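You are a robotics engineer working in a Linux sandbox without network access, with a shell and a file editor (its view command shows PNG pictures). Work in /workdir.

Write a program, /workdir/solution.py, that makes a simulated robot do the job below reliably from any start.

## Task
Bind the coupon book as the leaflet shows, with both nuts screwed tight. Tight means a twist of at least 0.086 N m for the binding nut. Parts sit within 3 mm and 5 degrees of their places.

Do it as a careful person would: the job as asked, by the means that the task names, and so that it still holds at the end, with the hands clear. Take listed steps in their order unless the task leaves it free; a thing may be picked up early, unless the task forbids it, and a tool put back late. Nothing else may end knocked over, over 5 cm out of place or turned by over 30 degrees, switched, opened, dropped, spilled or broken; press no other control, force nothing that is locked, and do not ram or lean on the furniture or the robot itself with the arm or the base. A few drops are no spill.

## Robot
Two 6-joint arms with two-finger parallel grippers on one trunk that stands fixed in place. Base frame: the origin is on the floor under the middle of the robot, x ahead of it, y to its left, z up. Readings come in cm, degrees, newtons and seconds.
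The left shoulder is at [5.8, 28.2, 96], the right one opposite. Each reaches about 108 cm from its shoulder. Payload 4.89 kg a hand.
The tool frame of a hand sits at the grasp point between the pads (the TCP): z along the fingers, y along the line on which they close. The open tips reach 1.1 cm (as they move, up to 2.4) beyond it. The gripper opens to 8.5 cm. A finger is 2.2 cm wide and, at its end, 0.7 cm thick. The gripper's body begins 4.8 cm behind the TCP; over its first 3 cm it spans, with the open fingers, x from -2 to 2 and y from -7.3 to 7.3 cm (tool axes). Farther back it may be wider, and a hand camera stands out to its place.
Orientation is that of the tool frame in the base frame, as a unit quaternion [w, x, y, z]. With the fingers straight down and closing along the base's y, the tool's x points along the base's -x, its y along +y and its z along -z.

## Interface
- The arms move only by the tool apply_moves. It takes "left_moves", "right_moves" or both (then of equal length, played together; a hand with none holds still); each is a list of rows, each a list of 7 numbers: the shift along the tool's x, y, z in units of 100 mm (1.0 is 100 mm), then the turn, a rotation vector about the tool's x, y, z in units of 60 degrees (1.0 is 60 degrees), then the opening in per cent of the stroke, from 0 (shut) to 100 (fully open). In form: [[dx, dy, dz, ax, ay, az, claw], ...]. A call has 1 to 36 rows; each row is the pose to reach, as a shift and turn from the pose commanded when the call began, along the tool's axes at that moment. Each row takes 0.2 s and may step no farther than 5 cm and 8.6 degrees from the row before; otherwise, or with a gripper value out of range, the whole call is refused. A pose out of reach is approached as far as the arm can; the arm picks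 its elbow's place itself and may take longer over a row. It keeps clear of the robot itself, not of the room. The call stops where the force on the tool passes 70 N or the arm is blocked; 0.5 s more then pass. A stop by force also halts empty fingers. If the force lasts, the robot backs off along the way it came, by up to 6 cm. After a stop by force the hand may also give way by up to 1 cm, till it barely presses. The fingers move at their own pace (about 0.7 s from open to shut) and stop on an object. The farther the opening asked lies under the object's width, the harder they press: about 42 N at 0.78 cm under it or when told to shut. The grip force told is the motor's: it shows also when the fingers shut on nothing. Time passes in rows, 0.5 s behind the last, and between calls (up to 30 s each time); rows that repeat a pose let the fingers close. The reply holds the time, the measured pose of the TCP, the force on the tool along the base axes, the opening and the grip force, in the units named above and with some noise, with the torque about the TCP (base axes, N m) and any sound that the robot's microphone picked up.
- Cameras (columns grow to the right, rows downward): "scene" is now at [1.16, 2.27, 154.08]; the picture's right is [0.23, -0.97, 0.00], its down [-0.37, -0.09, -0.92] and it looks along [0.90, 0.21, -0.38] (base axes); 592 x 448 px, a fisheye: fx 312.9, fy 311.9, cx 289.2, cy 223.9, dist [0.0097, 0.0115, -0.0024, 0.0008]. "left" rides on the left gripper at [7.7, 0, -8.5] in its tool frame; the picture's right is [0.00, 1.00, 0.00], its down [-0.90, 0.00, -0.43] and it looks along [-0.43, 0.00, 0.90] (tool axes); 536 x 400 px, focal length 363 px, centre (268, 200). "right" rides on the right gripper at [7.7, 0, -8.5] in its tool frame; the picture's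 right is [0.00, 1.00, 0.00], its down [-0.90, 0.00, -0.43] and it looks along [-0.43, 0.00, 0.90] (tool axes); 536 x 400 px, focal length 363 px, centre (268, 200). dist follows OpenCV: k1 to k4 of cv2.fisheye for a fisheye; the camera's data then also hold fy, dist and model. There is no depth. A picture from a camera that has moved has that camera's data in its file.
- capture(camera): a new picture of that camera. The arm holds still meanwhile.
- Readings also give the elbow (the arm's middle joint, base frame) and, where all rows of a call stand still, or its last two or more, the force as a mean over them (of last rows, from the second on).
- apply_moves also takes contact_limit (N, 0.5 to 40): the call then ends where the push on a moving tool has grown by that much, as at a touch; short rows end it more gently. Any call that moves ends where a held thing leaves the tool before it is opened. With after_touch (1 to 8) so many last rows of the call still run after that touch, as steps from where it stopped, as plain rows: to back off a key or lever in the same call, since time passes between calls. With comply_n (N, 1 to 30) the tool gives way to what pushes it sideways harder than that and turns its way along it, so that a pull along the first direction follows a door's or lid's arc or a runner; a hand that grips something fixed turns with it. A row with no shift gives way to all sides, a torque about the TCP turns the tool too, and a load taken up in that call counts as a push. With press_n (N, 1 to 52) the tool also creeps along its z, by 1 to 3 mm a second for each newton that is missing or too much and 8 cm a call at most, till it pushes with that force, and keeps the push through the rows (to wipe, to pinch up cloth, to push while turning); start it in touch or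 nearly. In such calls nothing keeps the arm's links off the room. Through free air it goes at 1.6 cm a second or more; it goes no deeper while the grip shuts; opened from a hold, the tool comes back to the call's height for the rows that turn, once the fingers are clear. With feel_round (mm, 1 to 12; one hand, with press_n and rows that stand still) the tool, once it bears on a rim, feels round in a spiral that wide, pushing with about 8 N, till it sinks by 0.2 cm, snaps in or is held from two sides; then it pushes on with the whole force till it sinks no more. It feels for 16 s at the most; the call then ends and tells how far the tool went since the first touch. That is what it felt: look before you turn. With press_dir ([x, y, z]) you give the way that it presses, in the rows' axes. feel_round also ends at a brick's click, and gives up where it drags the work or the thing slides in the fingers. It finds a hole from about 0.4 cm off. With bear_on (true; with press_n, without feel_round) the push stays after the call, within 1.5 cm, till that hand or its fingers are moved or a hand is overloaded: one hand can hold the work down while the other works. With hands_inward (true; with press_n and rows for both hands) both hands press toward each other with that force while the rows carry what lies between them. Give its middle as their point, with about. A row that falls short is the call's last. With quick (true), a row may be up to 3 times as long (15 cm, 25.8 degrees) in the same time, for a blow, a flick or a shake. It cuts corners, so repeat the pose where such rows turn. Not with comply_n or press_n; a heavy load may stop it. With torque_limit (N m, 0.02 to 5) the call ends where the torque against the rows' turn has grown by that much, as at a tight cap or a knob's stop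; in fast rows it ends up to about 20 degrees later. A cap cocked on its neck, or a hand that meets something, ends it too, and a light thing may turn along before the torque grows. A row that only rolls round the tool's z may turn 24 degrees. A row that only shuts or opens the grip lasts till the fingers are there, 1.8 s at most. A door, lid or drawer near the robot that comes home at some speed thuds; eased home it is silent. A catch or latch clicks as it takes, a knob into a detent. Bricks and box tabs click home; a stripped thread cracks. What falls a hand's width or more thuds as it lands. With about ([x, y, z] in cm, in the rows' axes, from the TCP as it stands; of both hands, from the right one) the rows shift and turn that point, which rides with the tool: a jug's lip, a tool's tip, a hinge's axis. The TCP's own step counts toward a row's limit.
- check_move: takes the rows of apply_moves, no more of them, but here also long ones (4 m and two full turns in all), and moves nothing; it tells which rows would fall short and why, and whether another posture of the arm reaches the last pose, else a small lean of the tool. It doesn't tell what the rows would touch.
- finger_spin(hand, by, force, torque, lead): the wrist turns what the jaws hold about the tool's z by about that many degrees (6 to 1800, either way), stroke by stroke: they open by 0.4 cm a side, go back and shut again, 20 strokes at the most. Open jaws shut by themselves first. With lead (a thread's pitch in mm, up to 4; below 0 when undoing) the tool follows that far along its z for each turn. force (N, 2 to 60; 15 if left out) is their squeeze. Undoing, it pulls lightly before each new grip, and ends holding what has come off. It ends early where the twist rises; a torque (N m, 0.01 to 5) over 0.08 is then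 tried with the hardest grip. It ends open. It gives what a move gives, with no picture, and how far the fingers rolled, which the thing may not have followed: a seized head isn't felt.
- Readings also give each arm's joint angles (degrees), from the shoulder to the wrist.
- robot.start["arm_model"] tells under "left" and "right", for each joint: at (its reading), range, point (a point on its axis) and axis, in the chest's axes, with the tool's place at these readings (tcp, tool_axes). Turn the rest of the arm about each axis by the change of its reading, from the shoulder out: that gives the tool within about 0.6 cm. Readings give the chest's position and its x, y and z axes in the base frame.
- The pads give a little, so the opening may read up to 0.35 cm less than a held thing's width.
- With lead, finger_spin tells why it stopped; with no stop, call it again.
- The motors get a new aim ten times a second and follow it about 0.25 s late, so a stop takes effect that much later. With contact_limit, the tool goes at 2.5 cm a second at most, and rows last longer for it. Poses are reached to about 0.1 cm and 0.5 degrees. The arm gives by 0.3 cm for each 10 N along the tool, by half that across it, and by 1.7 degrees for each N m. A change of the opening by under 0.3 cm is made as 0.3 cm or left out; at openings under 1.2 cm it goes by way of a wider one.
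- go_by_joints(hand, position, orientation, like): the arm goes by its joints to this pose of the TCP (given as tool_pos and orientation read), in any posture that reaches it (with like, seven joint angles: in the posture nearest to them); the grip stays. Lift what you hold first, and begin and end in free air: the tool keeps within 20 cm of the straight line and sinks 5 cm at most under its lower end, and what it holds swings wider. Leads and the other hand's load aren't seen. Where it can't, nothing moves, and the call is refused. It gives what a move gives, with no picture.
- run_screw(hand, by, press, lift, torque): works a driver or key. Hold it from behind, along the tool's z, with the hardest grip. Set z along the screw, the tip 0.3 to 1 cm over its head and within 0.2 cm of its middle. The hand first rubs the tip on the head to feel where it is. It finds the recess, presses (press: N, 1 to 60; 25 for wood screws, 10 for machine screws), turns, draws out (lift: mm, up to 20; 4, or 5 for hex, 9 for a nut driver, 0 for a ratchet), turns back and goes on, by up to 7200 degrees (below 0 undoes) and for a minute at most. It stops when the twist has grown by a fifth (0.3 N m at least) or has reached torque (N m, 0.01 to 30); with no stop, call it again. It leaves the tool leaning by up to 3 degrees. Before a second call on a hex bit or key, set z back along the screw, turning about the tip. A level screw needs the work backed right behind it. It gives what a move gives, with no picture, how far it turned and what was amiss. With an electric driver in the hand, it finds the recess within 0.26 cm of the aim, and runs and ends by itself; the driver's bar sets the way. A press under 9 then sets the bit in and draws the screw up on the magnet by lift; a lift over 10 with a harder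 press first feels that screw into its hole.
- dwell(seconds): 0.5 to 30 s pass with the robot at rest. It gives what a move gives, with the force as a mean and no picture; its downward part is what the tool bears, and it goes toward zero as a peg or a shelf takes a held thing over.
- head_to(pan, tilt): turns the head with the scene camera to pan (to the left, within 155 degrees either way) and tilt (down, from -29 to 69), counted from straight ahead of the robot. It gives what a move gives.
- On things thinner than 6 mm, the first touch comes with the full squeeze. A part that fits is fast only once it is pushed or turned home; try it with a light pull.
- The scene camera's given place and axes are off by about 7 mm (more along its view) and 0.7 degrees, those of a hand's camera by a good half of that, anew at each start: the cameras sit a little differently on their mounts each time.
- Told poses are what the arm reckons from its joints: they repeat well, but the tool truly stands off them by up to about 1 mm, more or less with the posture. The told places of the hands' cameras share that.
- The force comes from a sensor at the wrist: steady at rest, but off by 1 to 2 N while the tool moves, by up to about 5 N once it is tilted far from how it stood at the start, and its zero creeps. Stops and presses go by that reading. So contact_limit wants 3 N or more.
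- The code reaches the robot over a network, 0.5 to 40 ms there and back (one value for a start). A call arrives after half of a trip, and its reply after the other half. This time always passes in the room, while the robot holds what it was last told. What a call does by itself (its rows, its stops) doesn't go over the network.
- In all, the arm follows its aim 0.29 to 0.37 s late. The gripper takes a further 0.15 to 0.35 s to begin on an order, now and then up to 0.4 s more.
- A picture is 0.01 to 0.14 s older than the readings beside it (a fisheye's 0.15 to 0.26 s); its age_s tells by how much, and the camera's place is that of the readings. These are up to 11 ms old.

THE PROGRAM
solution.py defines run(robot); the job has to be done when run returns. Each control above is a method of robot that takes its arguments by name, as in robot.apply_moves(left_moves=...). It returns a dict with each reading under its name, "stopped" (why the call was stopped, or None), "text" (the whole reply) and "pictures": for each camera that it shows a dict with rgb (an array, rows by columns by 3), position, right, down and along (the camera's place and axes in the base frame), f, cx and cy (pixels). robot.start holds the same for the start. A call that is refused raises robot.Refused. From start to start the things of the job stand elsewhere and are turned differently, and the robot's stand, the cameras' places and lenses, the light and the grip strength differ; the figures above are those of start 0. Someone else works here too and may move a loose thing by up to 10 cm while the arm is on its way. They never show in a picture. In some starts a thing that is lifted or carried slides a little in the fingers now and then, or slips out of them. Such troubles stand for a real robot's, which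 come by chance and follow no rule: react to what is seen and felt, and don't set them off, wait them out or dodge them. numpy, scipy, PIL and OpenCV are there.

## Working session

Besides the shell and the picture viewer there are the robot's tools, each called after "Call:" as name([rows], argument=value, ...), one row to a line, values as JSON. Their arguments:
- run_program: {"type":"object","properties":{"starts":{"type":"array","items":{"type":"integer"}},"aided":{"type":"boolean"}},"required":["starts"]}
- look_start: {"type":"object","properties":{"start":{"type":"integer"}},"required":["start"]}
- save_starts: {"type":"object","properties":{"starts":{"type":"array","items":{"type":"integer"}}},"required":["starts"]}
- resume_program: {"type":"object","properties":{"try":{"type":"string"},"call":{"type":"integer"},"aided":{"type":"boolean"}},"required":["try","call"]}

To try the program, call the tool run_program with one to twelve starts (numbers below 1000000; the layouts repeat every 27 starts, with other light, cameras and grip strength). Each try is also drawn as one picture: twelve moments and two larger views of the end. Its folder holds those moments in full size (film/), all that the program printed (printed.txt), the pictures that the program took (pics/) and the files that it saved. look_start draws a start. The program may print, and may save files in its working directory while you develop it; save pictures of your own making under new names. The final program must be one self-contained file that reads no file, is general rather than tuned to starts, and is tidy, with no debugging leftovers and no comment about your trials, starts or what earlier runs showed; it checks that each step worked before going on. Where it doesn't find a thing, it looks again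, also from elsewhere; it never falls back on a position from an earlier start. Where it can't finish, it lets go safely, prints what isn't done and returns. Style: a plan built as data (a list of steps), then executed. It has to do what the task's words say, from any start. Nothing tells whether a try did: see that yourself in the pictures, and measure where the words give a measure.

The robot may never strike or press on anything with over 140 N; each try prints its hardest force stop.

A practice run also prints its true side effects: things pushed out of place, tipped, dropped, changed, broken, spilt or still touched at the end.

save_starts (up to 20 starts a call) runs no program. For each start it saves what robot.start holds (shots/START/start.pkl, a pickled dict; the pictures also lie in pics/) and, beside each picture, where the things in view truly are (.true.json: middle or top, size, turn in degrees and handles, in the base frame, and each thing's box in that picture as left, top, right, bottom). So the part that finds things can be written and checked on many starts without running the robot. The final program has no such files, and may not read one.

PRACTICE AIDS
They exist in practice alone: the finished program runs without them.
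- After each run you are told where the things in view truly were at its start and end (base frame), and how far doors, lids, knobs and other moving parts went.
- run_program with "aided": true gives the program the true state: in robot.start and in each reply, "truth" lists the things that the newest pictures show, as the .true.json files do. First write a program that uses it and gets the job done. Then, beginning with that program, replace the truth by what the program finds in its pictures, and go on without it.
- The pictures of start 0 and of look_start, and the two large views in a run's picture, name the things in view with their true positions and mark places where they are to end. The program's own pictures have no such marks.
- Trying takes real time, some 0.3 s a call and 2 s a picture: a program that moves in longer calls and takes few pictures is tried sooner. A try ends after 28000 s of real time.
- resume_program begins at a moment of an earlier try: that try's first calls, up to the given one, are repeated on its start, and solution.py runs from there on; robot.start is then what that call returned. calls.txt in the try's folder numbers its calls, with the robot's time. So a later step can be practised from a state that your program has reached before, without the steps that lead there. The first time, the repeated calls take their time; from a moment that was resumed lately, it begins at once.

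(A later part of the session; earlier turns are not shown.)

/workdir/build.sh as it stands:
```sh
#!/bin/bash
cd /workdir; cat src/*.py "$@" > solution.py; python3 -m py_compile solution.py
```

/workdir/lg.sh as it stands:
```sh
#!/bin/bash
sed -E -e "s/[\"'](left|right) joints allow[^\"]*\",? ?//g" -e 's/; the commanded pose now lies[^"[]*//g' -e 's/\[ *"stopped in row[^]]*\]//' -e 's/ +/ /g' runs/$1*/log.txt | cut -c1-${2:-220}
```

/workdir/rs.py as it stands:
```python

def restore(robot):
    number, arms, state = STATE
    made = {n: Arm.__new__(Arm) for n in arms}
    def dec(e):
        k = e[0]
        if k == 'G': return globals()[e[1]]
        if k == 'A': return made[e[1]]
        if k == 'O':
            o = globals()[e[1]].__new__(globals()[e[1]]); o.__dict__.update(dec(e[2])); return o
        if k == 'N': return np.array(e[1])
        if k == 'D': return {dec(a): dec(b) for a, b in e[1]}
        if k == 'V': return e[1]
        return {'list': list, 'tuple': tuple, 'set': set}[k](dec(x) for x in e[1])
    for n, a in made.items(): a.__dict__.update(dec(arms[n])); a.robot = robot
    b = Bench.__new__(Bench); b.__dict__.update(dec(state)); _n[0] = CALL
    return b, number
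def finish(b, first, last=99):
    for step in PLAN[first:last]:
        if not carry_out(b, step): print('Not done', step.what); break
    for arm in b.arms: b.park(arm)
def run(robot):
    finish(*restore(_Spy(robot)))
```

```bash
cd /workdir && cat pic.py mont.py st.py dev.py | head -120; python3 pic.py 025_start81 207 221 313 317; python3 pic.py 025_start88 329 338 343
```

```text
import sys,glob,os
def pics(run):
    d=glob.glob('/workdir/runs/%s*'%run)[0]
    calls=[int(l.split()[0]) for l in open(d+'/calls.txt') if 'capture' in l]
    fs=sorted(f for f in glob.glob(d+'/pics/*.png') if not os.path.basename(f).startswith('000'))
    fs.sort(key=lambda f:int(os.path.basename(f).split('_')[0]))
    return d,calls,fs
if __name__=='__main__':
    d,calls,fs=pics(sys.argv[1])
    m=dict(zip(calls[-len(fs):],fs[-len(calls):]))
    print(' '.join(m[int(c)] for c in sys.argv[2:]))
import sys,glob
from PIL import Image,ImageDraw
def mont(files,out,cols=3,scale=1,rot=False):
    ims=[Image.open(f).convert('RGB') for f in files]
    if rot: ims=[m.rotate(180) for m in ims]
    w=int(max(m.width for m in ims)*scale);h=int(max(m.height for m in ims)*scale)
    W=Image.new('RGB',(w*cols,h*((len(ims)+cols-1)//cols)))
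    for i,m in enumerate(ims):
        m=m.resize((int(m.width*scale),int(m.height*scale)),Image.LANCZOS)
        ImageDraw.Draw(m).text((3,3),files[i].split('/')[-1],fill=(255,255,0))
        W.paste(m,(w*(i%cols),h*(i//cols)))
    W.save(out)
if __name__=='__main__':
    a=sys.argv
    mont(a[5:],a[1],int(a[2]),float(a[3]),a[4]=='r')
from dev import *
inf=float('inf'); _n=[0]
def load_state(f):
    g=globals(); g['STATE']=eval(open(f).read()); g['CALL']=0
    exec(open('/workdir/rs.py').read(),g)
    b,_=restore(None); return b
import glob,json,pickle,sys,time
exec(''.join(open(f).read() for f in sorted(glob.glob('/workdir/src/*.py'))))
np.set_printoptions(precision=2,suppress=True,linewidth=170)
def loadview(f,opening=8.5,mount=np.eye(4),load=None,eye=None):
    c=json.load(open(f[:-3]+'json')); c['rgb']=cv2.imread(f)[...,::-1].copy()
    if eye is None:
        eye=np.eye(4); eye[:3,:3]=np.array([[0,1,0],[-.9028,0,-.4302],[-.4302,0,.9028]]).T; eye[:3,3]=7.76,0,-8.5
    return View(c,mount,told_pose(c)@inverse(eye),opening,load)
def draw(v,fits=(),s=1):
    im=np.clip(v.rgb,0,255).astype(np.uint8)[...,::-1].copy()
    im[(cv2.morphologyEx(v.free,cv2.MORPH_GRADIENT,np.ones((2,2),np.uint8))>0)]=(255,255,0)
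    im=cv2.resize(im,None,fx=s,fy=s,interpolation=cv2.INTER_CUBIC)
    for f in fits:
        for e in f.edges:
            if e.view is not v: continue
            for p,m in zip(v.project(carry(f.pose,e.points)),e.misses(f.pose)):
                cv2.circle(im,tuple(np.round(((p+.5)*s-.5)*16).astype(int)),16,(0,255,0) if abs(m)<.9 else (0,0,255),-1,cv2.LINE_AA,4)
    return im
def grid(ims,cols,out='/workdir/v/a.png'):
    ims=list(ims); ims+=[ims[0]*0]*(-len(ims)%cols)
    cv2.imwrite(out,np.vstack([np.hstack(ims[i:i+cols]) for i in range(0,len(ims),cols)]))
def truth(s):
    th={}
    for k in (s%27,s%27+27):
        for c in ['scene','left','right']:
            try: d=json.load(open(f'/workdir/shots/{k}/pics/000_{c}.true.json'))
            except: continue
            for t in d['things']: th.setdefault((t['name'],tuple(np.round(t['centre'][:2]))),t)
    return list(th.values())
PL=[BACK,BLUE,GREEN,YELLOW,PINK,FRONT,BAR]
def truepose(s,p):
    T={t['name']:t for t in truth(s)}
    if p is BACK: return shift(*np.add(T['blue coupon']['centre'],[4.4,-21.5,-.7]))
    t=T[p.name]; return shift(*t['centre'][:2],(74.6 if p is BAR else 75.5)+p.thick)@turn(z=t['yaw']+90)@shift((p.fore_at(p.tab or 0)-p.spine)/2)
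def eyes(s):
    st=pickle.load(open(f'/workdir/shots/{s}/start.pkl','rb'))
    class R: start=st
    return {h:Arm(R,h).eye for h in ('left','right')}
/workdir/runs/025_start81/pics/242_right.png /workdir/runs/025_start81/pics/257_right.png /workdir/runs/025_start81/pics/356_right.png /workdir/runs/025_start81/pics/361_right.png
/workdir/runs/025_start88/pics/372_left.png /workdir/runs/025_start88/pics/382_left.png /workdir/runs/025_start88/pics/387_right.png
```

```bash
cd /workdir && python3 mont.py v/a.png 3 0.9 n $(python3 pic.py 025_start81 207 221 313 317) $(python3 pic.py 025_start88 329 338 343)
```

```text
(no output)
```

View /workdir/v/a.png

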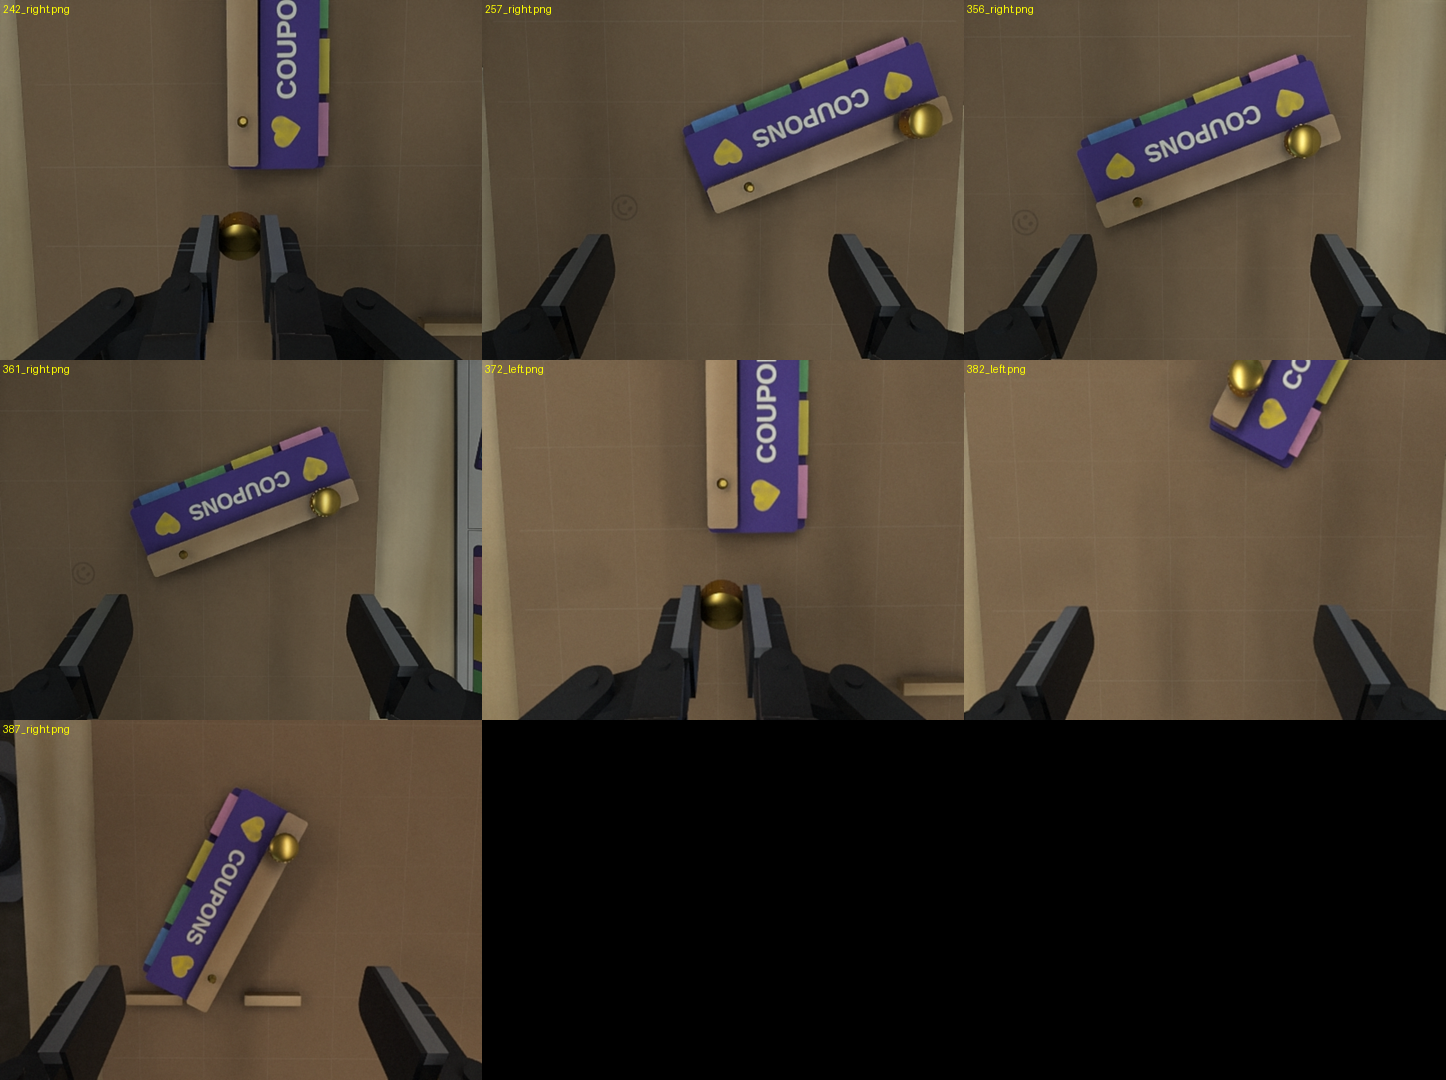

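```bash
cd /workdir && for s in 81 86 107 87 88 96 90 97 104 91 84 82; do echo "== $s"; ./lg.sh 025_start$s 200 | grep -A4 nut_slide | grep -v "find_cap\|^--\|reply" | cut -c1-150; ./lg.sh 025_start$s | grep "touch \[" | tail -2 | cut -c1-100; done
```

```text
== 81
207 nut_slide -0.08589297762876758
207 measure_book True [ 80.79 -14.85 75.09 -0. 0. 0.06] set()
209 PRINT Trying to screw the first nut tight: the nut did not come down on the post.
40 touch [67.78 6.67 75.66] [67.82 6.69 75.65] [0.6 0.2 0.6]
292 touch [ 89.54 -13.92 76.91] [ 89.59 -13.92 76.9 ] [ 1.4 -0.5 -0.3]
== 86
221 nut_slide -0.07008178439430433
221 measure_book True [88.33 0.25 74.85 0. 0. -0.57] set()
223 set_on_post [ 0.02 -0.01 2.72] 31.7
347 nut_slide 0.03298287087807292
347 measure_book True [88.35 0.28 74.86 0. 0. -1.07] {0}
350 set_on_post [-0.02 -0.02 3.05] 31.8
285 touch [88.38 5.25 76.85] [88.39 5.29 76.85] [-0.3 0.4 0.9]
412 touch [88.25 -4.72 76.86] [88.25 -4.76 76.84] [0.1 0.3 0. ]
== 107
190 nut_slide 0.2335482164636565
190 PRINT Trying to screw the first nut tight: the nut has slid in the fingers.
216 nut_slide 0.24689105677972964
216 PRINT Trying to screw the first nut tight: the nut has slid in the fingers.
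242 nut_slide 0.15052017591019984
242 measure_book True [90.72 -4.92 74.78 -0. -0. -0.33] set()
245 set_on_post [0.04 0.03 2.78] 42.7
355 nut_slide -0.08365474236071802
355 measure_book True [86.88 -6.88 74.84 -0. -0. -1.77] {1}
357 set_on_post [-0.04 0.01 2.71] 42.8
307 touch [90.69 -9.92 76.78] [90.68 -9.96 76.77] [ 0. -0.9 1.3]
419 touch [87.04 -1.88 76.84] [87.07 -1.85 76.76] [ 0.1 -0.8 0.9]
== 87
240 nut_slide 0.03171786716473014
240 measure_book True [85.8 0.17 74.63 0. 0. -0.32] set()
242 set_on_post [ 0.03 -0.03 3.07] 31.8
366 nut_slide -0.09999315813971371
366 measure_book True [85.87 0.1 74.6 -0. 0. -0.41] {0}
369 set_on_post [ 0.05 -0.07 2.92] 31.7
304 touch [85.83 5.17 76.63] [85.8 5.2 76.92] [ 0.3 -0.5 1.1]
431 touch [85.83 -4.9 76.6 ] [85.85 -4.81 76.82] [0.4 1.3 0. ]
== 88
329 nut_slide -0.13054354791917094
329 measure_book True [80.71 -4.79 75.09 0. -0. -0.06] set()
331 PRINT Trying to screw the first nut tight: the nut did not come down on the post.
28 touch [ 67.84 -26.32 75.62] [ 67.9 -26.26 75.63] [0.3 0. 0.7]
40 touch [67.86 16.7 75.71] [67.91 16.7 75.64] [0.6 0. 0.9]
== 96
203 nut_slide -0.041528195405122835
203 measure_book True [ 85.76 -14.86 74.81 0. -0. -0.51] set()
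205 set_on_post [0.03 0.02 2.87] 20.7
470 nut_slide 0.0028006093825557895
470 measure_book True [ 85.63 -14.72 74.74 0. -0. -1.3 ] {0}
473 set_on_post [-0.02 -0.05 2.82] 21.1
398 touch [85.76 -9.77 76.8 ] [85.74 -9.76 76.82] [-0.5 -1.1 -0.5]
535 touch [ 85.51 -19.72 76.74] [ 85.52 -19.75 76.84] [-0.1 -0.3 0.6]
== 90
186 nut_slide -0.024993810249304187
186 measure_book True [ 90.67 -14.87 74.77 -0. -0. -0.28] set()
188 set_on_post [-0.06 0.04 2.81] 42.6
322 nut_slide -0.05445184047503005
322 measure_book True [ 91.01 -14.81 74.77 -0. 0. 2.79] {0}
325 set_on_post [0.01 0.03 2.82] 42.7
250 touch [90.7 -9.88 76.77] [90.73 -9.9 76.81] [-0.6 0.4 1.3]
387 touch [ 91.26 -19.8 76.77] [ 91.31 -19.85 76.81] [-0.3 0.1 0.7]
== 97
194 nut_slide -0.0816884156202769
194 measure_book True [ 90.77 -14.89 74.82 0. 0. -0.5 ] set()
196 set_on_post [-0.04 0.02 2.88] 37.5
334 nut_slide -0.052918682269895795
334 measure_book True [ 90.73 -14.91 74.78 0. 0. -0.76] {0}
337 set_on_post [ 0.03 -0.02 2.86] 38.4
258 touch [90.82 -9.89 76.82] [90.88 -9.89 76.87] [-0.1 -0.2 1. ]
399 touch [ 90.67 -19.91 76.78] [ 90.7 -19.94 76.84] [-0.8 -0.4 1.4]
== 104
188 nut_slide -0.04070366677214216
188 measure_book True [85.69 -4.92 74.85 -0. -0. 0.12] set()
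190 set_on_post [-0.04 0.04 2.73] 22.0
330 nut_slide -0.09958677733538733
330 measure_book True [85.62 -4.92 74.72 -0. -0. 0.76] {0}
333 set_on_post [-0.03 -0.01 2.88] 21.4
252 touch [85.68 0.08 76.85] [85.7 0.04 76.85] [-0.1 -0.1 0.8]
395 touch [85.69 -9.92 76.72] [85.68 -9.89 76.83] [-0.9 -0.5 1.3]
== 91
184 nut_slide -0.057708973033214594
184 measure_book True [ 85.72 -14.91 74.89 0. 0. 0.25] set()
186 set_on_post [0.08 0.01 2.71] 33.5
305 nut_slide -0.09722034612671396
305 measure_book True [ 85.65 -14.94 74.78 -0. 0. 0.43] {0}
308 set_on_post [ 0.06 -0.03 2.83] 33.9
248 touch [85.7 -9.91 76.89] [85.71 -9.91 76.82] [-0.3 -0.9 0.4]
370 touch [ 85.69 -19.94 76.78] [ 85.67 -19.88 76.82] [-0.2 -0.4 0.5]
== 84
200 nut_slide -0.012019916533038364
200 measure_book True [80.64 -4.9 74.92 -0. -0. -0.09] set()
202 set_on_post [-0.01 -0.03 2.76] 33.7
304 nut_slide -0.08570899168899776
304 measure_book True [80.67 -4.84 74.81 -0. 0. 0.87] {0}
307 set_on_post [ 0.06 -0.06 2.87] 34.3
264 touch [80.65 0.1 76.92] [80.64 0.03 76.88] [-0.4 0.2 0.2]
369 touch [80.75 -9.84 76.81] [80.81 -9.83 76.91] [-0.6 -0.6 0.6]
== 82
227 nut_slide -0.05585137765370511
227 measure_book True [ 80.71 -19.84 74.82 -0. -0. 0.15] set()
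229 set_on_post [ 0. -0. 2.78] 18.6
348 nut_slide -0.04231004286454175
348 measure_book True [ 80.66 -19.84 74.87 -0. -0. 0.68] {0}
351 set_on_post [ 0.03 -0.01 2.75] 18.7
291 touch [ 80.7 -14.84 76.82] [ 80.72 -14.83 76.82] [-0.1 -0.1 0.4]
413 touch [ 80.72 -24.84 76.87] [ 80.66 -24.82 76.84] [-0.6 -0.4 1. ]
```

```bash
cd /workdir && echo 87; ./lg.sh 025_start87 200 | awk '$1>=148 && $1<=242' | grep -v "find_cap\|hole_seen"; echo 84;  ./lg.sh 025_start84 200 | awk '$1>=152 && $1<=200' | grep -v "find_cap\|hole_seen"
```

```text
87
150 is_seated front cover True [85.82 0.21 74.9 -0. 0. -0.41]
150 STEP put the binding bar on the posts 259.4
150 choose_grip binding bar ('right', (1, 15, 1.8, -6), False)
153 see_plate binding bar True [ 95.3 -17.09 75.48 0.99 -2.7 15.38]
156 close_on [-0.01 -0. 0.12] 1.63 20.0 [0. 0.7 2.8]
158 see_load [ 1.37 -0.01 2.43] [ 95.25 -17.12 80.11 0.72 0.9 16.67] 1.63 19.9 [0.6 0.5 0. ]
160 see_load [ 1.35 -0.01 2.46] [80.42 -2.82 83.73 -0.47 -0.84 -0.65] 1.63 19.6 [ 0.6 0.3 -0.6]
160 measure_book True [85.73 0.12 74.82 -0. 0. -0.09] set()
163 see_load [ 1.42 -0.05 2.19] [85.71 0.12 78.83 -4.93 2.54 -1.3 ] 1.63 19.7 [ 0.8 0.6 -0.1]
165 see_load [ 1.33 -0.02 2.55] [85.87 0.12 78.37 1.35 -8.85 -0.34] 1.6 19.6 [-0.4 0.1 3.8]
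167 see_load [1.34 0. 2.55] [85.75 0.13 78.51 0.57 -2.5 -0.18] 1.6 19.5 [ 0.6 0.4 -0.1]
168 stir_down True [0.03 0.02 0.05]
169 see_load [ 1.35 -0.02 2.53] [85.76 0.15 77.79 0.31 -0.3 -0.2 ] 1.6 19.0 [0.5 0.6 0.3]
175 is_seated binding bar False [85.72 0.16 74.79 -0. 0. 0.01]
175 PRINT Trying to put the binding bar on the posts: the binding bar does not lie on the posts.
180 is_seated binding bar False [85.73 0.14 74.79 0. 0. 0.02]
182 measure_book False [85.73 0.14 74.79 0. 0. 0.02] set()
184 measure_book False [85.73 0.14 74.79 0. 0. 0.02] set()
186 measure_book False [85.73 0.14 74.79 0. 0. 0.02] set()
202 measure_book True [85.75 0.14 74.76 0. -0. -0.02] set()
202 is_seated binding bar False [85.74 0.14 74.78 0. 0. -0.05]
202 choose_grip binding bar ('left', (-1, 15, 1.8, 0), False)
205 see_plate binding bar True [85.85 0.24 76.88 -0.49 0.85 -0.52]
208 close_on [-0.04 0.04 0.01] 1.6 21.1 [-0.6 0.1 -0.1]
210 see_load [ 1.44 -0.09 2.3 ] [85.93 0.22 80.17 -0.7 1.98 -0.37] 1.6 20.1 [-0.5 0. -1.3]
212 see_load [ 1.42 -0.08 2.33] [80.8 3.45 85.28 0.08 -1.24 -0.29] 1.6 20.0 [-0.3 -0.2 -0.4]
212 measure_book True [85.88 0.2 74.9 0. -0. -0.4 ] set()
215 see_load [ 1.45 -0.09 2.3 ] [85.87 0.22 78.65 -0.25 1.1 -0.43] 1.6 20.1 [-0.4 -0.2 0.1]
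216 reply apply_moves 356.4 stopped in row 6 (left hand): the force on the tool changed by as much as was asked; the commanded pose now li []
218 stir_down True [-0.01 0.02 -0.01]
219 see_load [ 1.44 -0.09 2.31] [85.88 0.22 77.81 -0.26 2.66 -0.48] 1.6 19.9 [-0.4 0.1 0.1]
225 is_seated binding bar True [85.87 0.18 74.9 0. 0. -0.53]
225 STEP screw the first nut tight 371.6
225 choose_post 0 left
231 see_nut True left [69.11 7.6 75.26] [ 0. -0. 1.]
231 straight_grip left (array([69.11, 7.6 , 77.51]), array([0., 0., 0.]))
236 close_on [ 0.01 0.02 -0.04] 1.88 17.9 [-0.1 -0.3 0.7]
240 nut_slide 0.03171786716473014
240 measure_book True [85.8 0.17 74.63 0. 0. -0.32] set()
242 reply apply_moves 399.4 stopped in row 7 (left hand): the force on the tool changed by as much as was asked; the commanded pose now li []
242 set_on_post [ 0.03 -0.03 3.07] 31.8
84
156 is_seated front cover True [80.63 -4.9 74.91 0. -0. 0.1 ]
156 STEP put the binding bar on the posts 256.6
156 choose_grip binding bar ('right', (-1, 15, 1.8, 0), False)
160 see_plate binding bar True [ 89.01 -27.1 75.53 -1.12 1.36 0.71]
163 close_on [-0. 0.01 -0.03] 1.59 20.2 [-0.7 -0.2 0.7]
165 see_load [ 1.4 -0.03 2.27] [ 89.02 -27.1 80.2 -0.27 0.32 0.78] 1.59 19.2 [-0.9 0.1 0.5]
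168 see_load [ 1.39 -0.02 2.26] [ 76.41 -8.44 84.93 1.41 0.19 -179.66] 1.59 19.4 [ 0.4 -1.3 -2.2]
168 measure_book True [80.71 -4.86 74.85 0. -0. 0.01] set()
171 see_load [ 1.4 -0. 2.2] [ 80.74 -4.85 78.65 0.2 -1.27 179.99] 1.59 20.1 [ 0.3 -1.2 -1.4]
172 stir_down True [-0.01 0. -0. ]
173 see_load [ 1.45 -0.03 2.21] [ 80.7 -4.8 77.84 -1.8 -0.85 179.95] 1.59 19.8 [ 0. -1.1 -1.1]
179 is_seated binding bar False [80.69 -4.85 74.87 0. -0. -0.06]
179 PRINT Trying to put the binding bar on the posts: the binding bar does not lie on the posts.
184 is_seated binding bar True [80.71 -4.88 74.87 -0. -0. 0.06]
184 STEP screw the first nut tight 303.0
184 choose_post 0 left
190 see_nut True right [68.6 0.28 75.22] [0. 0. 1.]
190 straight_grip left (array([68.6 , 0.28, 77.48]), array([0., 0., 0.]))
196 close_on [-0.04 0. -0.02] 1.8 19.4 [0. 0.8 0.1]
200 nut_slide -0.012019916533038364
200 measure_book True [80.64 -4.9 74.92 -0. -0. -0.09] set()
```

```bash
cd /workdir && echo 82; ./lg.sh 025_start82 200 | awk '$1>=150 && $1<=212' | grep -v "find_cap\|hole_seen"; echo 90;  ./lg.sh 025_start90 200 | awk '$1>=269 && $1<=322' | grep -v "hole_seen";  echo 91;  ./lg.sh 025_start91 200 | awk '$1>=270 && $1<=305' | grep -v "hole_seen"
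```

```text
82
153 is_seated front cover True [ 80.7 -19.8 74.83 0. -0. -0.04]
153 STEP put the binding bar on the posts 257.9
153 choose_grip binding bar ('right', (-1, 15, 1.8, 0), False)
156 see_plate binding bar True [ 90.79 -40.22 75.45 -0.56 0.72 30.27]
159 close_on [-0.02 0.03 -0.03] 1.6 19.2 [ 0.1 0. -1.1]
161 see_load [1.42 0.02 2.35] [ 90.82 -40.24 79.97 -0.06 0.69 30.23] 1.6 18.3 [-0.1 0.7 -1.7]
164 see_load [1.41 0.03 2.32] [ 76.49 -23.57 84.13 1.74 0.18 -179.98] 1.6 18.6 [-0.5 0. -0.1]
164 measure_book True [ 80.71 -19.78 74.82 0. -0. 0.01] set()
167 see_load [ 1.4 -0.02 2.31] [ 80.6 -19.79 78.54 -1.3 0.32 -179.92] 1.6 18.9 [-0.5 -0.1 0.4]
169 see_load [1.4 0. 2.32] [ 80.75 -19.87 78.55 1.47 -0.35 -179.9 ] 1.6 18.6 [-1.1 -0.2 0.2]
171 see_load [ 1.39 -0.02 2.3 ] [ 80.66 -19.76 78.54 -0.84 0.4 -179.9 ] 1.6 18.2 [-0.9 0.1 0.1]
172 stir_down True [-0. 0.02 -0.05]
173 see_load [ 1.95 -0.02 2.29] [ 80.68 -19.22 77.85 0.37 1.03 179.98] 1.6 18.4 [-1.3 0.1 0.6]
173 PRINT Trying to put the binding bar on the posts: the binding bar caught on a post.
177 reply apply_moves 305.3 stopped in row 10 (right hand): the force on the tool changed by as much as was asked; the commanded pose now []
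186 is_seated binding bar False [ 80.71 -19.78 74.82 0. -0. 0.01]
188 measure_book True [ 80.7 -19.8 74.87 0. -0. 0.03] set()
188 is_seated binding bar False [ 80.7 -19.8 74.87 0. -0. 0.03]
188 choose_grip binding bar ('right', (-1, 15, 1.8, 0), False)
191 see_plate binding bar True [ 90.48 -39.81 75.47 -0.54 0.52 30.19]
191 choose_grip binding bar ('right', (-1, 15, 1.8, 0), False)
193 see_plate binding bar True [ 90.52 -39.82 75.42 -0.07 1.18 30.19]
196 close_on [-0. 0.08 0.01] 1.6 18.3 [-0.1 0.3 0.6]
198 see_load [1.41 0.02 2.39] [ 90.52 -39.82 80.01 -0.11 0.43 30.55] 1.6 18.1 [ 0.3 0.7 -1.5]
201 see_load [1.41 0. 2.32] [ 76.51 -23.54 84.17 1.71 -0.14 -179.95] 1.6 18.7 [-0.5 0.1 0.2]
201 measure_book True [ 80.72 -19.82 74.84 0. -0. 0.05] set()
204 see_load [ 1.42 -0.01 2.33] [ 80.73 -19.81 78.48 0.04 0.29 -179.83] 1.6 18.4 [-0.4 0. -0.1]
205 stir_down True [0.01 0.01 0.02]
206 see_load [1.42 0.01 2.34] [ 80.75 -19.79 77.73 0.44 0.09 -179.82] 1.6 18.3 [-0.5 -0.2 0.9]
212 is_seated binding bar True [ 80.69 -19.82 74.82 -0. -0. 0.05]
212 STEP screw the first nut tight 367.3
212 choose_post 0 right
90
269 see_nut True right [90.84 -9.79 77.33] [0. 0. 1.]
269 nut_height 0.0
269 PRINT A nut is tight, with a twist of 0.142 N m.
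269 STEP screw the second nut tight 483.0
269 choose_post 1 right
275 see_nut True right [ 93.1 -33.1 75.1] [0. 0. 1.]
275 straight_grip right (array([ 93.1 , -33.1 , 77.36]), array([0., 0., 0.]))
277 find_cap [-0.02 -0.02 0. ]
280 PRINT Trying to screw the second nut tight: the fingers missed the binding nut.
285 find_cap [0.07 0.07 0. ]
285 find_cap None
285 measure_book True [ 91. -14.78 74.79 -0. 0. 2.84] {0}
285 choose_post 1 right
287 see_nut False right [ 93.09 -33.11 75.1 ] [0. 0. 1.]
295 see_nut True right [ 98.99 -37.6 75.09] [ 0. -0. 1.]
295 straight_grip right None
295 righting_grip right [ 98.64 -37.6 77.06] [ 0. -10. 0.] -10.000202721759166
297 find_cap [-0.05 -0. 0. ]
300 close_on [ 0.06 -0.03 0.08] 1.81 16.5 [ 0. -0.2 2.6]
304 reply apply_moves 538.1 stopped in row 9 (right hand): the force on the tool changed by as much as was asked; the commanded pose now l []
313 see_nut True right [ 93.65 -37.83 75.07] [0. 0. 1.]
313 straight_grip right (array([ 93.65, -37.83, 77.32]), array([0., 0., 0.]))
315 find_cap [-0.03 0.02 0. ]
318 close_on [0.05 0.06 0.04] 1.81 16.0 [-0.1 0. 3.2]
322 nut_slide -0.05445184047503005
322 find_cap None
322 measure_book True [ 91.01 -14.81 74.77 -0. 0. 2.79] {0}
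91
270 see_nut True right [85.79 -9.94 77.44] [0. 0. 1.]
270 nut_height 0.04185231511900156
270 PRINT A nut is tight, with a twist of 0.143 N m.
270 STEP screw the second nut tight 509.0
270 choose_post 1 right
276 see_nut True right [ 96.37 -39.32 75.18] [0. 0. 1.]
276 straight_grip right (array([ 96.37, -39.32, 77.43]), array([0., 0., 0.]))
278 find_cap [-0.03 0. 0. ]
281 PRINT Trying to screw the second nut tight: the fingers missed the binding nut.
286 find_cap [0.09 0.02 0. ]
286 find_cap None
286 measure_book True [ 85.7 -14.94 74.79 -0. 0. 0.4 ] {0}
286 choose_post 1 right
288 see_nut False right [ 96.35 -39.32 75.18] [0. 0. 1.]
296 see_nut True right [ 90.11 -41.45 75.17] [-0. -0. 1.]
296 straight_grip right (array([ 90.11, -41.45, 77.42]), array([0., 0., 0.]))
298 find_cap [-0. -0. 0.]
301 close_on [-0.01 -0. -0.02] 1.83 19.4 [ 0.1 -0.1 -0.2]
305 nut_slide -0.09722034612671396
305 find_cap None
305 measure_book True [ 85.65 -14.94 74.78 -0. 0. 0.43] {0}
```

```bash
cd /workdir && python3 mont.py v/a.png 3 0.9 n $(python3 pic.py 025_start87 163 165 175) $(python3 pic.py 025_start84 179 184) $(python3 pic.py 025_start82 171 173) $(python3 pic.py 025_start107 190 242)
```

```text
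(no output)
```

View /workdir/v/a.png

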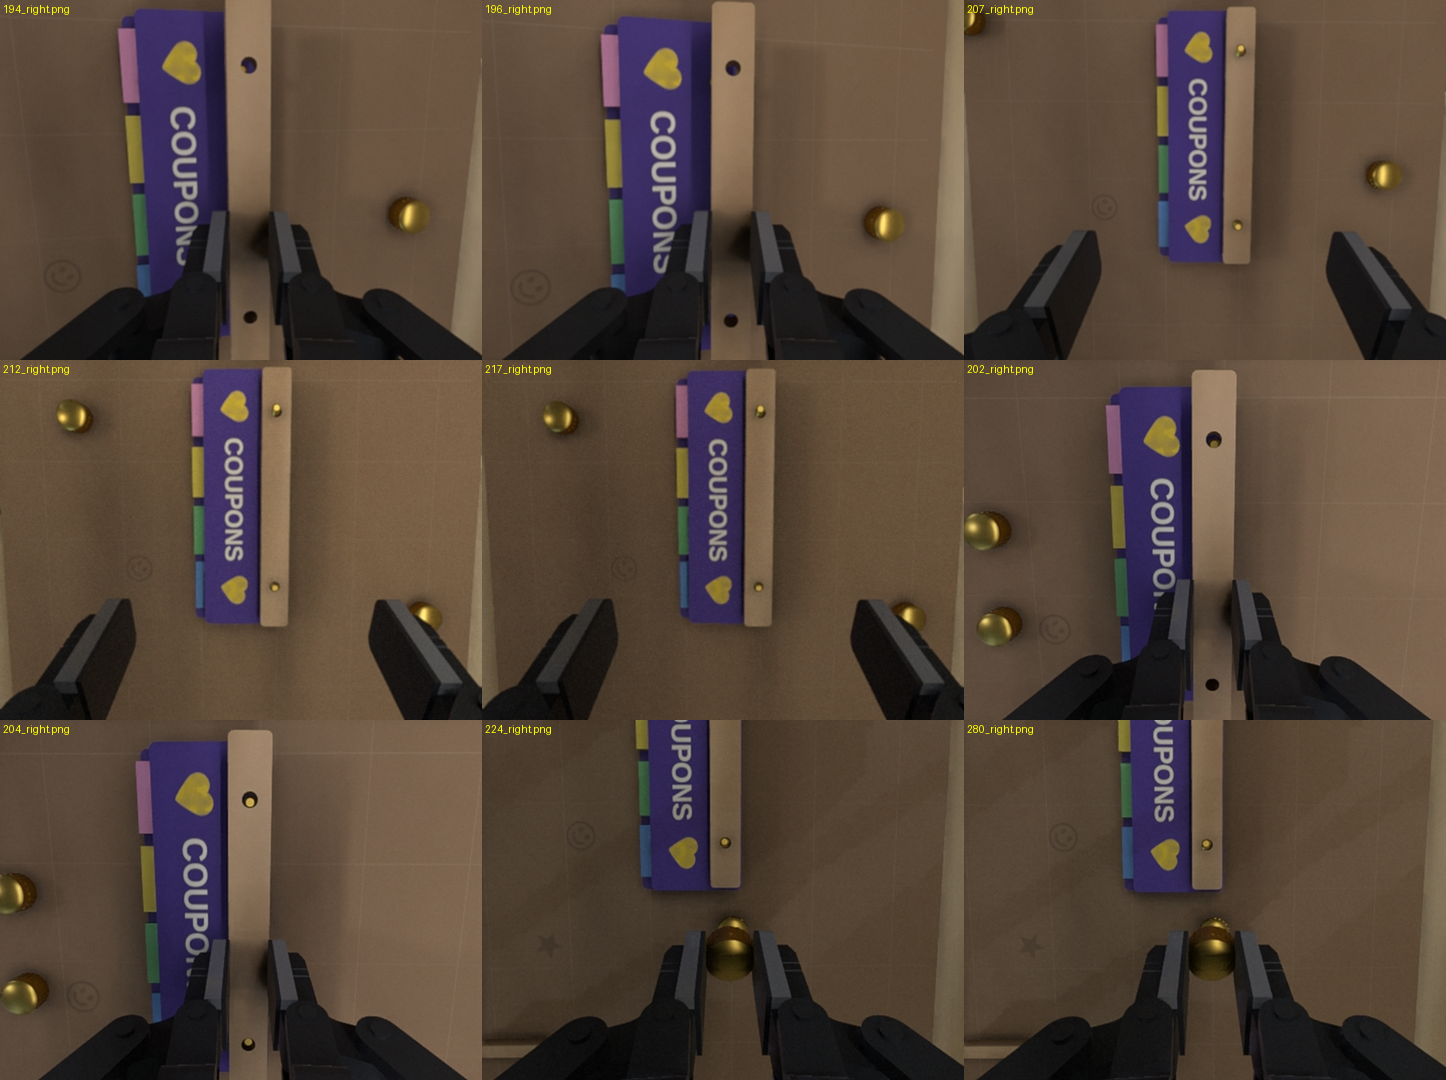

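```bash
cd /workdir && for s in 96 104 82; do echo "== $s"; ./lg.sh 025_start$s 400 | grep "^[0-9]* survey" | cut -c1-40;  ./lg.sh 025_start$s 400 | grep "feel_twist\|PRINT\|roll 230.0 True\|choose_post\|nut_height" | sed -e 's/np.float64//; s/np.True_/T/; s/np.False_/F/' | cut -c1-330; done
```

```text
== 96
43 survey [16.1, 17.2] level 74.56 wall 
169 choose_post 0 right
263 roll 230.0 True [85.88 -9.82 79.86] -74 [-0.1 0. 0.3] -0.07
280 feel_twist 7.2 ((0.08), F) 0.01/0.19/84 -0.01/0.15/80 -0.01/0.06/76 0.06/0.02/80 0.11/0.00/76 0.10/0.00/76 0.10/-0.03/76 None
288 feel_twist 7.2 ((0.049999999999999996), F) 0.08/0.12/80 0.08/0.04/84 0.06/-0.03/84 None
298 feel_twist 7.2 ((0.021666666666666667), F) -0.01/0.14/80 -0.02/0.04/76 0.11/-0.01/80 0.11/-0.12/80 None
308 feel_twist 7.2 ((0.07), F) 0.10/0.25/84 0.09/0.19/84 0.05/0.09/88 0.04/0.02/88 0.04/-0.08/84 None
317 feel_twist 7.2 ((0.013333333333333336), F) 0.01/0.15/84 -0.04/0.07/76 0.07/-0.02/80 0.11/-0.07/76 None
325 feel_twist 7.2 ((0.05333333333333334), F) 0.10/0.14/84 0.09/0.06/84 0.07/-0.02/88 None
333 feel_twist 7.2 ((0.016666666666666666), F) 0.04/0.13/88 0.03/0.05/84 -0.02/-0.09/84 None
342 feel_twist 7.2 ((0.049999999999999996), F) 0.01/0.18/80 0.05/0.09/80 0.12/0.02/76 0.17/-0.09/80 None
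351 feel_twist 7.2 ((0.049999999999999996), F) 0.09/0.18/84 0.08/0.14/88 0.04/0.05/88 0.05/-0.03/84 None
360 feel_twist 7.2 ((0.0016666666666666668), F) 0.01/0.15/84 0.00/0.05/80 0.00/-0.01/76 0.15/-0.06/76 None
368 feel_twist 7.2 ((0.06), F) 0.10/0.12/80 0.12/0.05/84 0.08/-0.05/88 None
377 feel_twist 7.2 (0.0, F) 0.00/0.13/84 0.02/0.03/80 -0.02/-0.03/76 None
377 PRINT Trying to screw the first nut tight: the nut does not get tight.
383 choose_post 0 right
389 nut_height 0.0
394 roll 230.0 True [85.77 -9.74 79.46] 95 [ 0.3 -0.7 -0.8] -0.02
408 feel_twist 7.2 ((0.085), F) 0.10/0.16/84 0.09/0.07/84 0.08/-0.01/88 0.09/-0.06/88 None
417 feel_twist 7.2 ((0.01), F) 0.03/0.12/84 -0.01/0.09/84 -0.01/0.01/80 0.07/-0.08/76 None
427 feel_twist 7.2 ((0.09000000000000001), F) 0.12/0.20/80 0.09/0.14/80 0.09/0.08/84 0.08/-0.01/88 0.09/-0.08/88 None
436 feel_twist 7.2 ((0.0033333333333333327), F) 0.03/0.14/84 0.02/0.10/84 -0.01/-0.03/80 None
446 feel_twist 7.2 ((0.10166666666666667), F) 0.05/0.22/80 0.12/0.14/76 0.12/0.09/80 0.08/-0.00/84 0.07/-0.04/88 None
455 nut_height 0.0
455 PRINT A nut is tight, with a twist of 0.102 N m.
455 choose_post 1 right
531 roll 230.0 True [ 85.53 -19.77 79.53] -97 [ 0.3 -0.1 -0.7] -0.06
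548 feel_twist 7.2 ((0.08666666666666667), F) 0.03/0.14/80 0.05/0.13/80 0.06/0.10/80 0.08/0.09/80 0.10/0.07/76 0.08/0.03/80 0.08/-0.02/84 None
558 feel_twist 7.2 ((0.060000000000000005), F) 0.08/0.20/84 0.06/0.15/88 0.04/0.09/88 -0.02/0.03/84 -0.01/-0.05/80 None
569 feel_twist 7.2 ((0.09500000000000001), F) 0.08/0.20/80 0.09/0.17/80 0.10/0.11/84 0.08/0.04/84 0.06/-0.04/88 None
578 feel_twist 7.2 ((0.043333333333333335), F) 0.05/0.17/88 0.02/0.11/84 0.00/0.03/84 -0.02/-0.02/80 None
588 feel_twist 7.2 ((0.09166666666666667), F) 0.03/0.21/80 0.09/0.14/76 0.09/0.06/80 0.08/0.02/84 0.06/-0.06/88 None
600 feel_twist 7.2 ((0.041666666666666664), F) 0.04/0.33/88 0.01/0.27/84 -0.03/0.22/84 -0.02/0.14/80 0.03/0.08/80 0.07/0.01/76 0.09/-0.04/80 None
608 nut_height 0.0
608 PRINT A nut is tight, with a twist of 0.095 N m.
== 104
42 survey [17.4, 17.8] level 74.6 wall 1
173 choose_post 0 right
248 roll 230.0 True [85.69 0.07 79.89] -64 [-0.6 0.9 1.6] -0.06
267 feel_twist 7.5 ((0.09333333333333334), F) 0.07/0.26/82 0.07/0.26/82 0.09/0.26/82 0.09/0.25/82 0.09/0.23/85 0.10/0.18/85 0.06/0.13/88 0.04/0.06/88 0.03/0.01/85 None
276 feel_twist 7.5 ((0.02), F) 0.00/0.13/82 -0.01/0.08/75 0.07/0.05/82 0.11/0.00/75 None
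288 feel_twist 7.5 ((0.12), F) 0.16/0.28/82 0.09/0.25/85 0.11/0.14/85 0.09/0.09/88 0.07/0.04/88 0.04/-0.02/85 None
297 nut_height 0.0
297 PRINT A nut is tight, with a twist of 0.120 N m.
297 choose_post 1 right
391 roll 230.0 True [85.66 -9.93 79.57] -91 [-0.2 0.5 0.8] -0.07
411 feel_twist 7.5 ((0.10833333333333334), F) 0.04/0.28/82 0.07/0.27/82 0.08/0.24/82 0.10/0.22/82 0.12/0.19/75 0.09/0.19/82 0.10/0.13/85 0.08/0.08/88 0.08/-0.00/88 0.05/-0.06/85 None
423 feel_twist 7.5 ((0.09666666666666668), F) 0.10/0.26/82 0.11/0.21/82 0.11/0.14/85 0.09/0.09/85 0.08/0.01/88 0.07/-0.05/88 None
434 feel_twist 7.5 ((0.06833333333333334), F) 0.01/0.21/85 0.01/0.16/82 -0.01/0.08/75 0.08/0.04/82 0.12/0.01/82 0.11/-0.06/85 None
446 feel_twist 7.5 ((0.07166666666666667), F) 0.10/0.29/85 0.07/0.23/88 0.06/0.17/88 0.01/0.12/85 -0.04/0.04/85 -0.02/-0.01/75 0.11/-0.05/75 None
454 nut_height 0.0
454 PRINT A nut is tight, with a twist of 0.108 N m.
== 82
43 survey [13.9, 18.6] level 74.53 wall 
173 PRINT Trying to put the binding bar on the posts: the binding bar caught on a post.
212 choose_post 0 right
287 roll 230.0 True [ 80.76 -14.85 79.84] -51 [0.1 0. 0.5] -0.06
313 feel_twist 7.8 ((0.125), T) 0.03/0.26/82 0.04/0.26/82 0.06/0.26/82 0.04/0.26/82 0.07/0.26/82 -0.03/0.26/82 0.07/0.26/82 0.08/0.23/82 0.06/0.21/86 0.04/0.17/86 0.03/0.12/82 -0.01/0.07/79 -0.01/0.05/75 0.08/0.02/79 0.10/0.01/75 0.12/0.00/75 None
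324 feel_twist 9.3 ((0.08666666666666667), F) -0.01/0.15/79 0.02/0.12/79 0.11/0.08/79 0.10/0.00/79 0.11/-0.04/82 None
333 nut_height 0.0
333 PRINT A nut is tight, with a twist of 0.125 N m.
333 choose_post 1 right
409 roll 230.0 True [ 80.72 -24.95 79.85] -72 [-0.5 -0.1 0.8] -0.09
429 feel_twist 7.8 ((0.135), T) 0.01/0.25/82 0.02/0.22/82 0.01/0.18/79 0.04/0.14/79 0.06/0.13/79 -0.01/0.11/79 0.08/0.11/79 0.08/0.10/79 0.11/0.09/79 0.14/0.08/75 None
437 nut_height 0.0031551641340143988
437 PRINT A nut is tight, with a twist of 0.135 N m.
```

```bash
cd /workdir && cat rs.py resume.sh x6.py; ./lg.sh 025_start88 200 | sed -n 1,12p | cut -c1-600; grep -h "^[0-9]* survey" runs/025_*/log.txt | cut -c1-30
```

```text
def restore(robot):
    number, arms, state = STATE
    made = {n: Arm.__new__(Arm) for n in arms}
    def dec(e):
        k = e[0]
        if k == 'G': return globals()[e[1]]
        if k == 'A': return made[e[1]]
        if k == 'O':
            o = globals()[e[1]].__new__(globals()[e[1]]); o.__dict__.update(dec(e[2])); return o
        if k == 'N': return np.array(e[1])
        if k == 'D': return {dec(a): dec(b) for a, b in e[1]}
        if k == 'V': return e[1]
        return {'list': list, 'tuple': tuple, 'set': set}[k](dec(x) for x in e[1])
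    for n, a in made.items(): a.__dict__.update(dec(arms[n])); a.robot = robot
    b = Bench.__new__(Bench); b.__dict__.update(dec(state)); _n[0] = CALL
    return b, number
def finish(b, first, last=99):
    for step in PLAN[first:last]:
        if not carry_out(b, step): print('Not done', step.what); break
    for arm in b.arms: b.park(arm)
def run(robot):
    finish(*restore(_Spy(robot)))
#!/bin/bash
# resume.sh RUN_DIR_PREFIX CALL [extra files]
cd /workdir; r=$1; c=$2; shift 2
(echo "inf = float('inf')"; echo "CALL = $c"; echo -n "STATE = "; cat runs/$r*/state_$c.txt; echo) > /tmp/state.py
./build.sh log.py /tmp/state.py rs.py "$@"
def tr(rep):
    T=rep['truth']; T=T['things'] if isinstance(T,dict) else T
    nuts=[t for t in T if 'nut' in t['name'] and t['centre'][2]>77]; n=nuts[0]; bk=[t for t in T if 'bar' in t['name']][0]
    return int((n['yaw']-bk['yaw']+180)%360-180), int(bk['yaw'])
def run(robot):
    robot=_Spy(robot); b,_=restore(robot); L,R=b.arms; R.note(robot.dwell(seconds=.5)); R.aim=R.pose; b.active=R
    b.book=from_six([85.75,-14.94,74.9,0,0,-.35]); b.capped={1}; b.nuts=[]
    bar=76.85
    for P,h in ((9.6,-0.15),(9.6,-0.15),(7,-0.15),(7,-0.25),(12,-0.15)):
        z=grip_anew(b,R,1,h); R.look()
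        R.follow([R.aim]*4,press_n=P)
        out=['start %.2f'%(R.pose[2,3]-tip_reach(R.opening)-bar)]
        for k in range(14):
            R.roll(5.,settle=2,press_n=P); gap=R.pose[2,3]-tip_reach(R.opening)-bar
            out.append('%.2f/%.2f/%d:%d'%(R.moment[2]-z,gap,R.opening*100-100,tr(R.reply)[0]))
            if gap<0.03 or R.moment[2]-z>0.21: break
        print('P',P,h,' '.join(out),'book',tr(R.reply)[1])
        ease_off(b,R)
    R.move(shift(z=5)@R.aim)
0 STEP find the parts 0.0
28 reply apply_moves 55.3 stopped in row 12 (right hand): the force on the tool changed by as much as was asked; the commanded pose now []
28 touch [ 67.84 -26.32 75.62] [ 67.9 -26.26 75.63] [0.3 0. 0.7]
28 calibrate right green coupon [-0.09 -0.18 0.28 0.11 0.18 -0.27]
40 reply apply_moves 85.2 stopped in row 14 (left hand): the force on the tool changed by as much as was asked; the commanded pose now l []
40 touch [67.86 16.7 75.71] [67.91 16.7 75.64] [0.6 0. 0.9]
40 calibrate left yellow coupon [ 0.05 -0.33 -0.37 0.11 0.08 0.18]
42 measure_book True [80.7 -4.8 74.82 -0. 0. 0.17] set()
42 survey [20.6, 20.5] level 74.52 wall 98.83599381597693 board [78.73 -4.87 74.42 0.02 0.13 0.02] book [80.7 -4.8 74.82 -0. 0. 0.17] [('blue coupon', array([78.32, 16.62, 75.74, 0.06])), ('green coup
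42 STEP put the blue coupon on the posts 88.9
42 choose_grip blue coupon ('left', (-1, 15, 1.8, 0), False)
44 see_plate blue coupon True [78.31 16.74 75.65 -0.55 -0.22 0.1 ]
42 survey [17.4, 17.8] level 7
42 survey [24.8, 33.3] level 7
43 survey [34.2, 34.8] level 7
43 survey [13.9, 18.6] level 7
42 survey [25.3, 27.5] level 7
42 survey [25.7, 19.9] level 7
42 survey [25.8, 24.2] level 7
42 survey [20.6, 20.5] level 7
43 survey [34.7, 26.2] level 7
43 survey [27.2, 27.7] level 7
43 survey [16.1, 17.2] level 7
43 survey [30.8, 23.3] level 7
```

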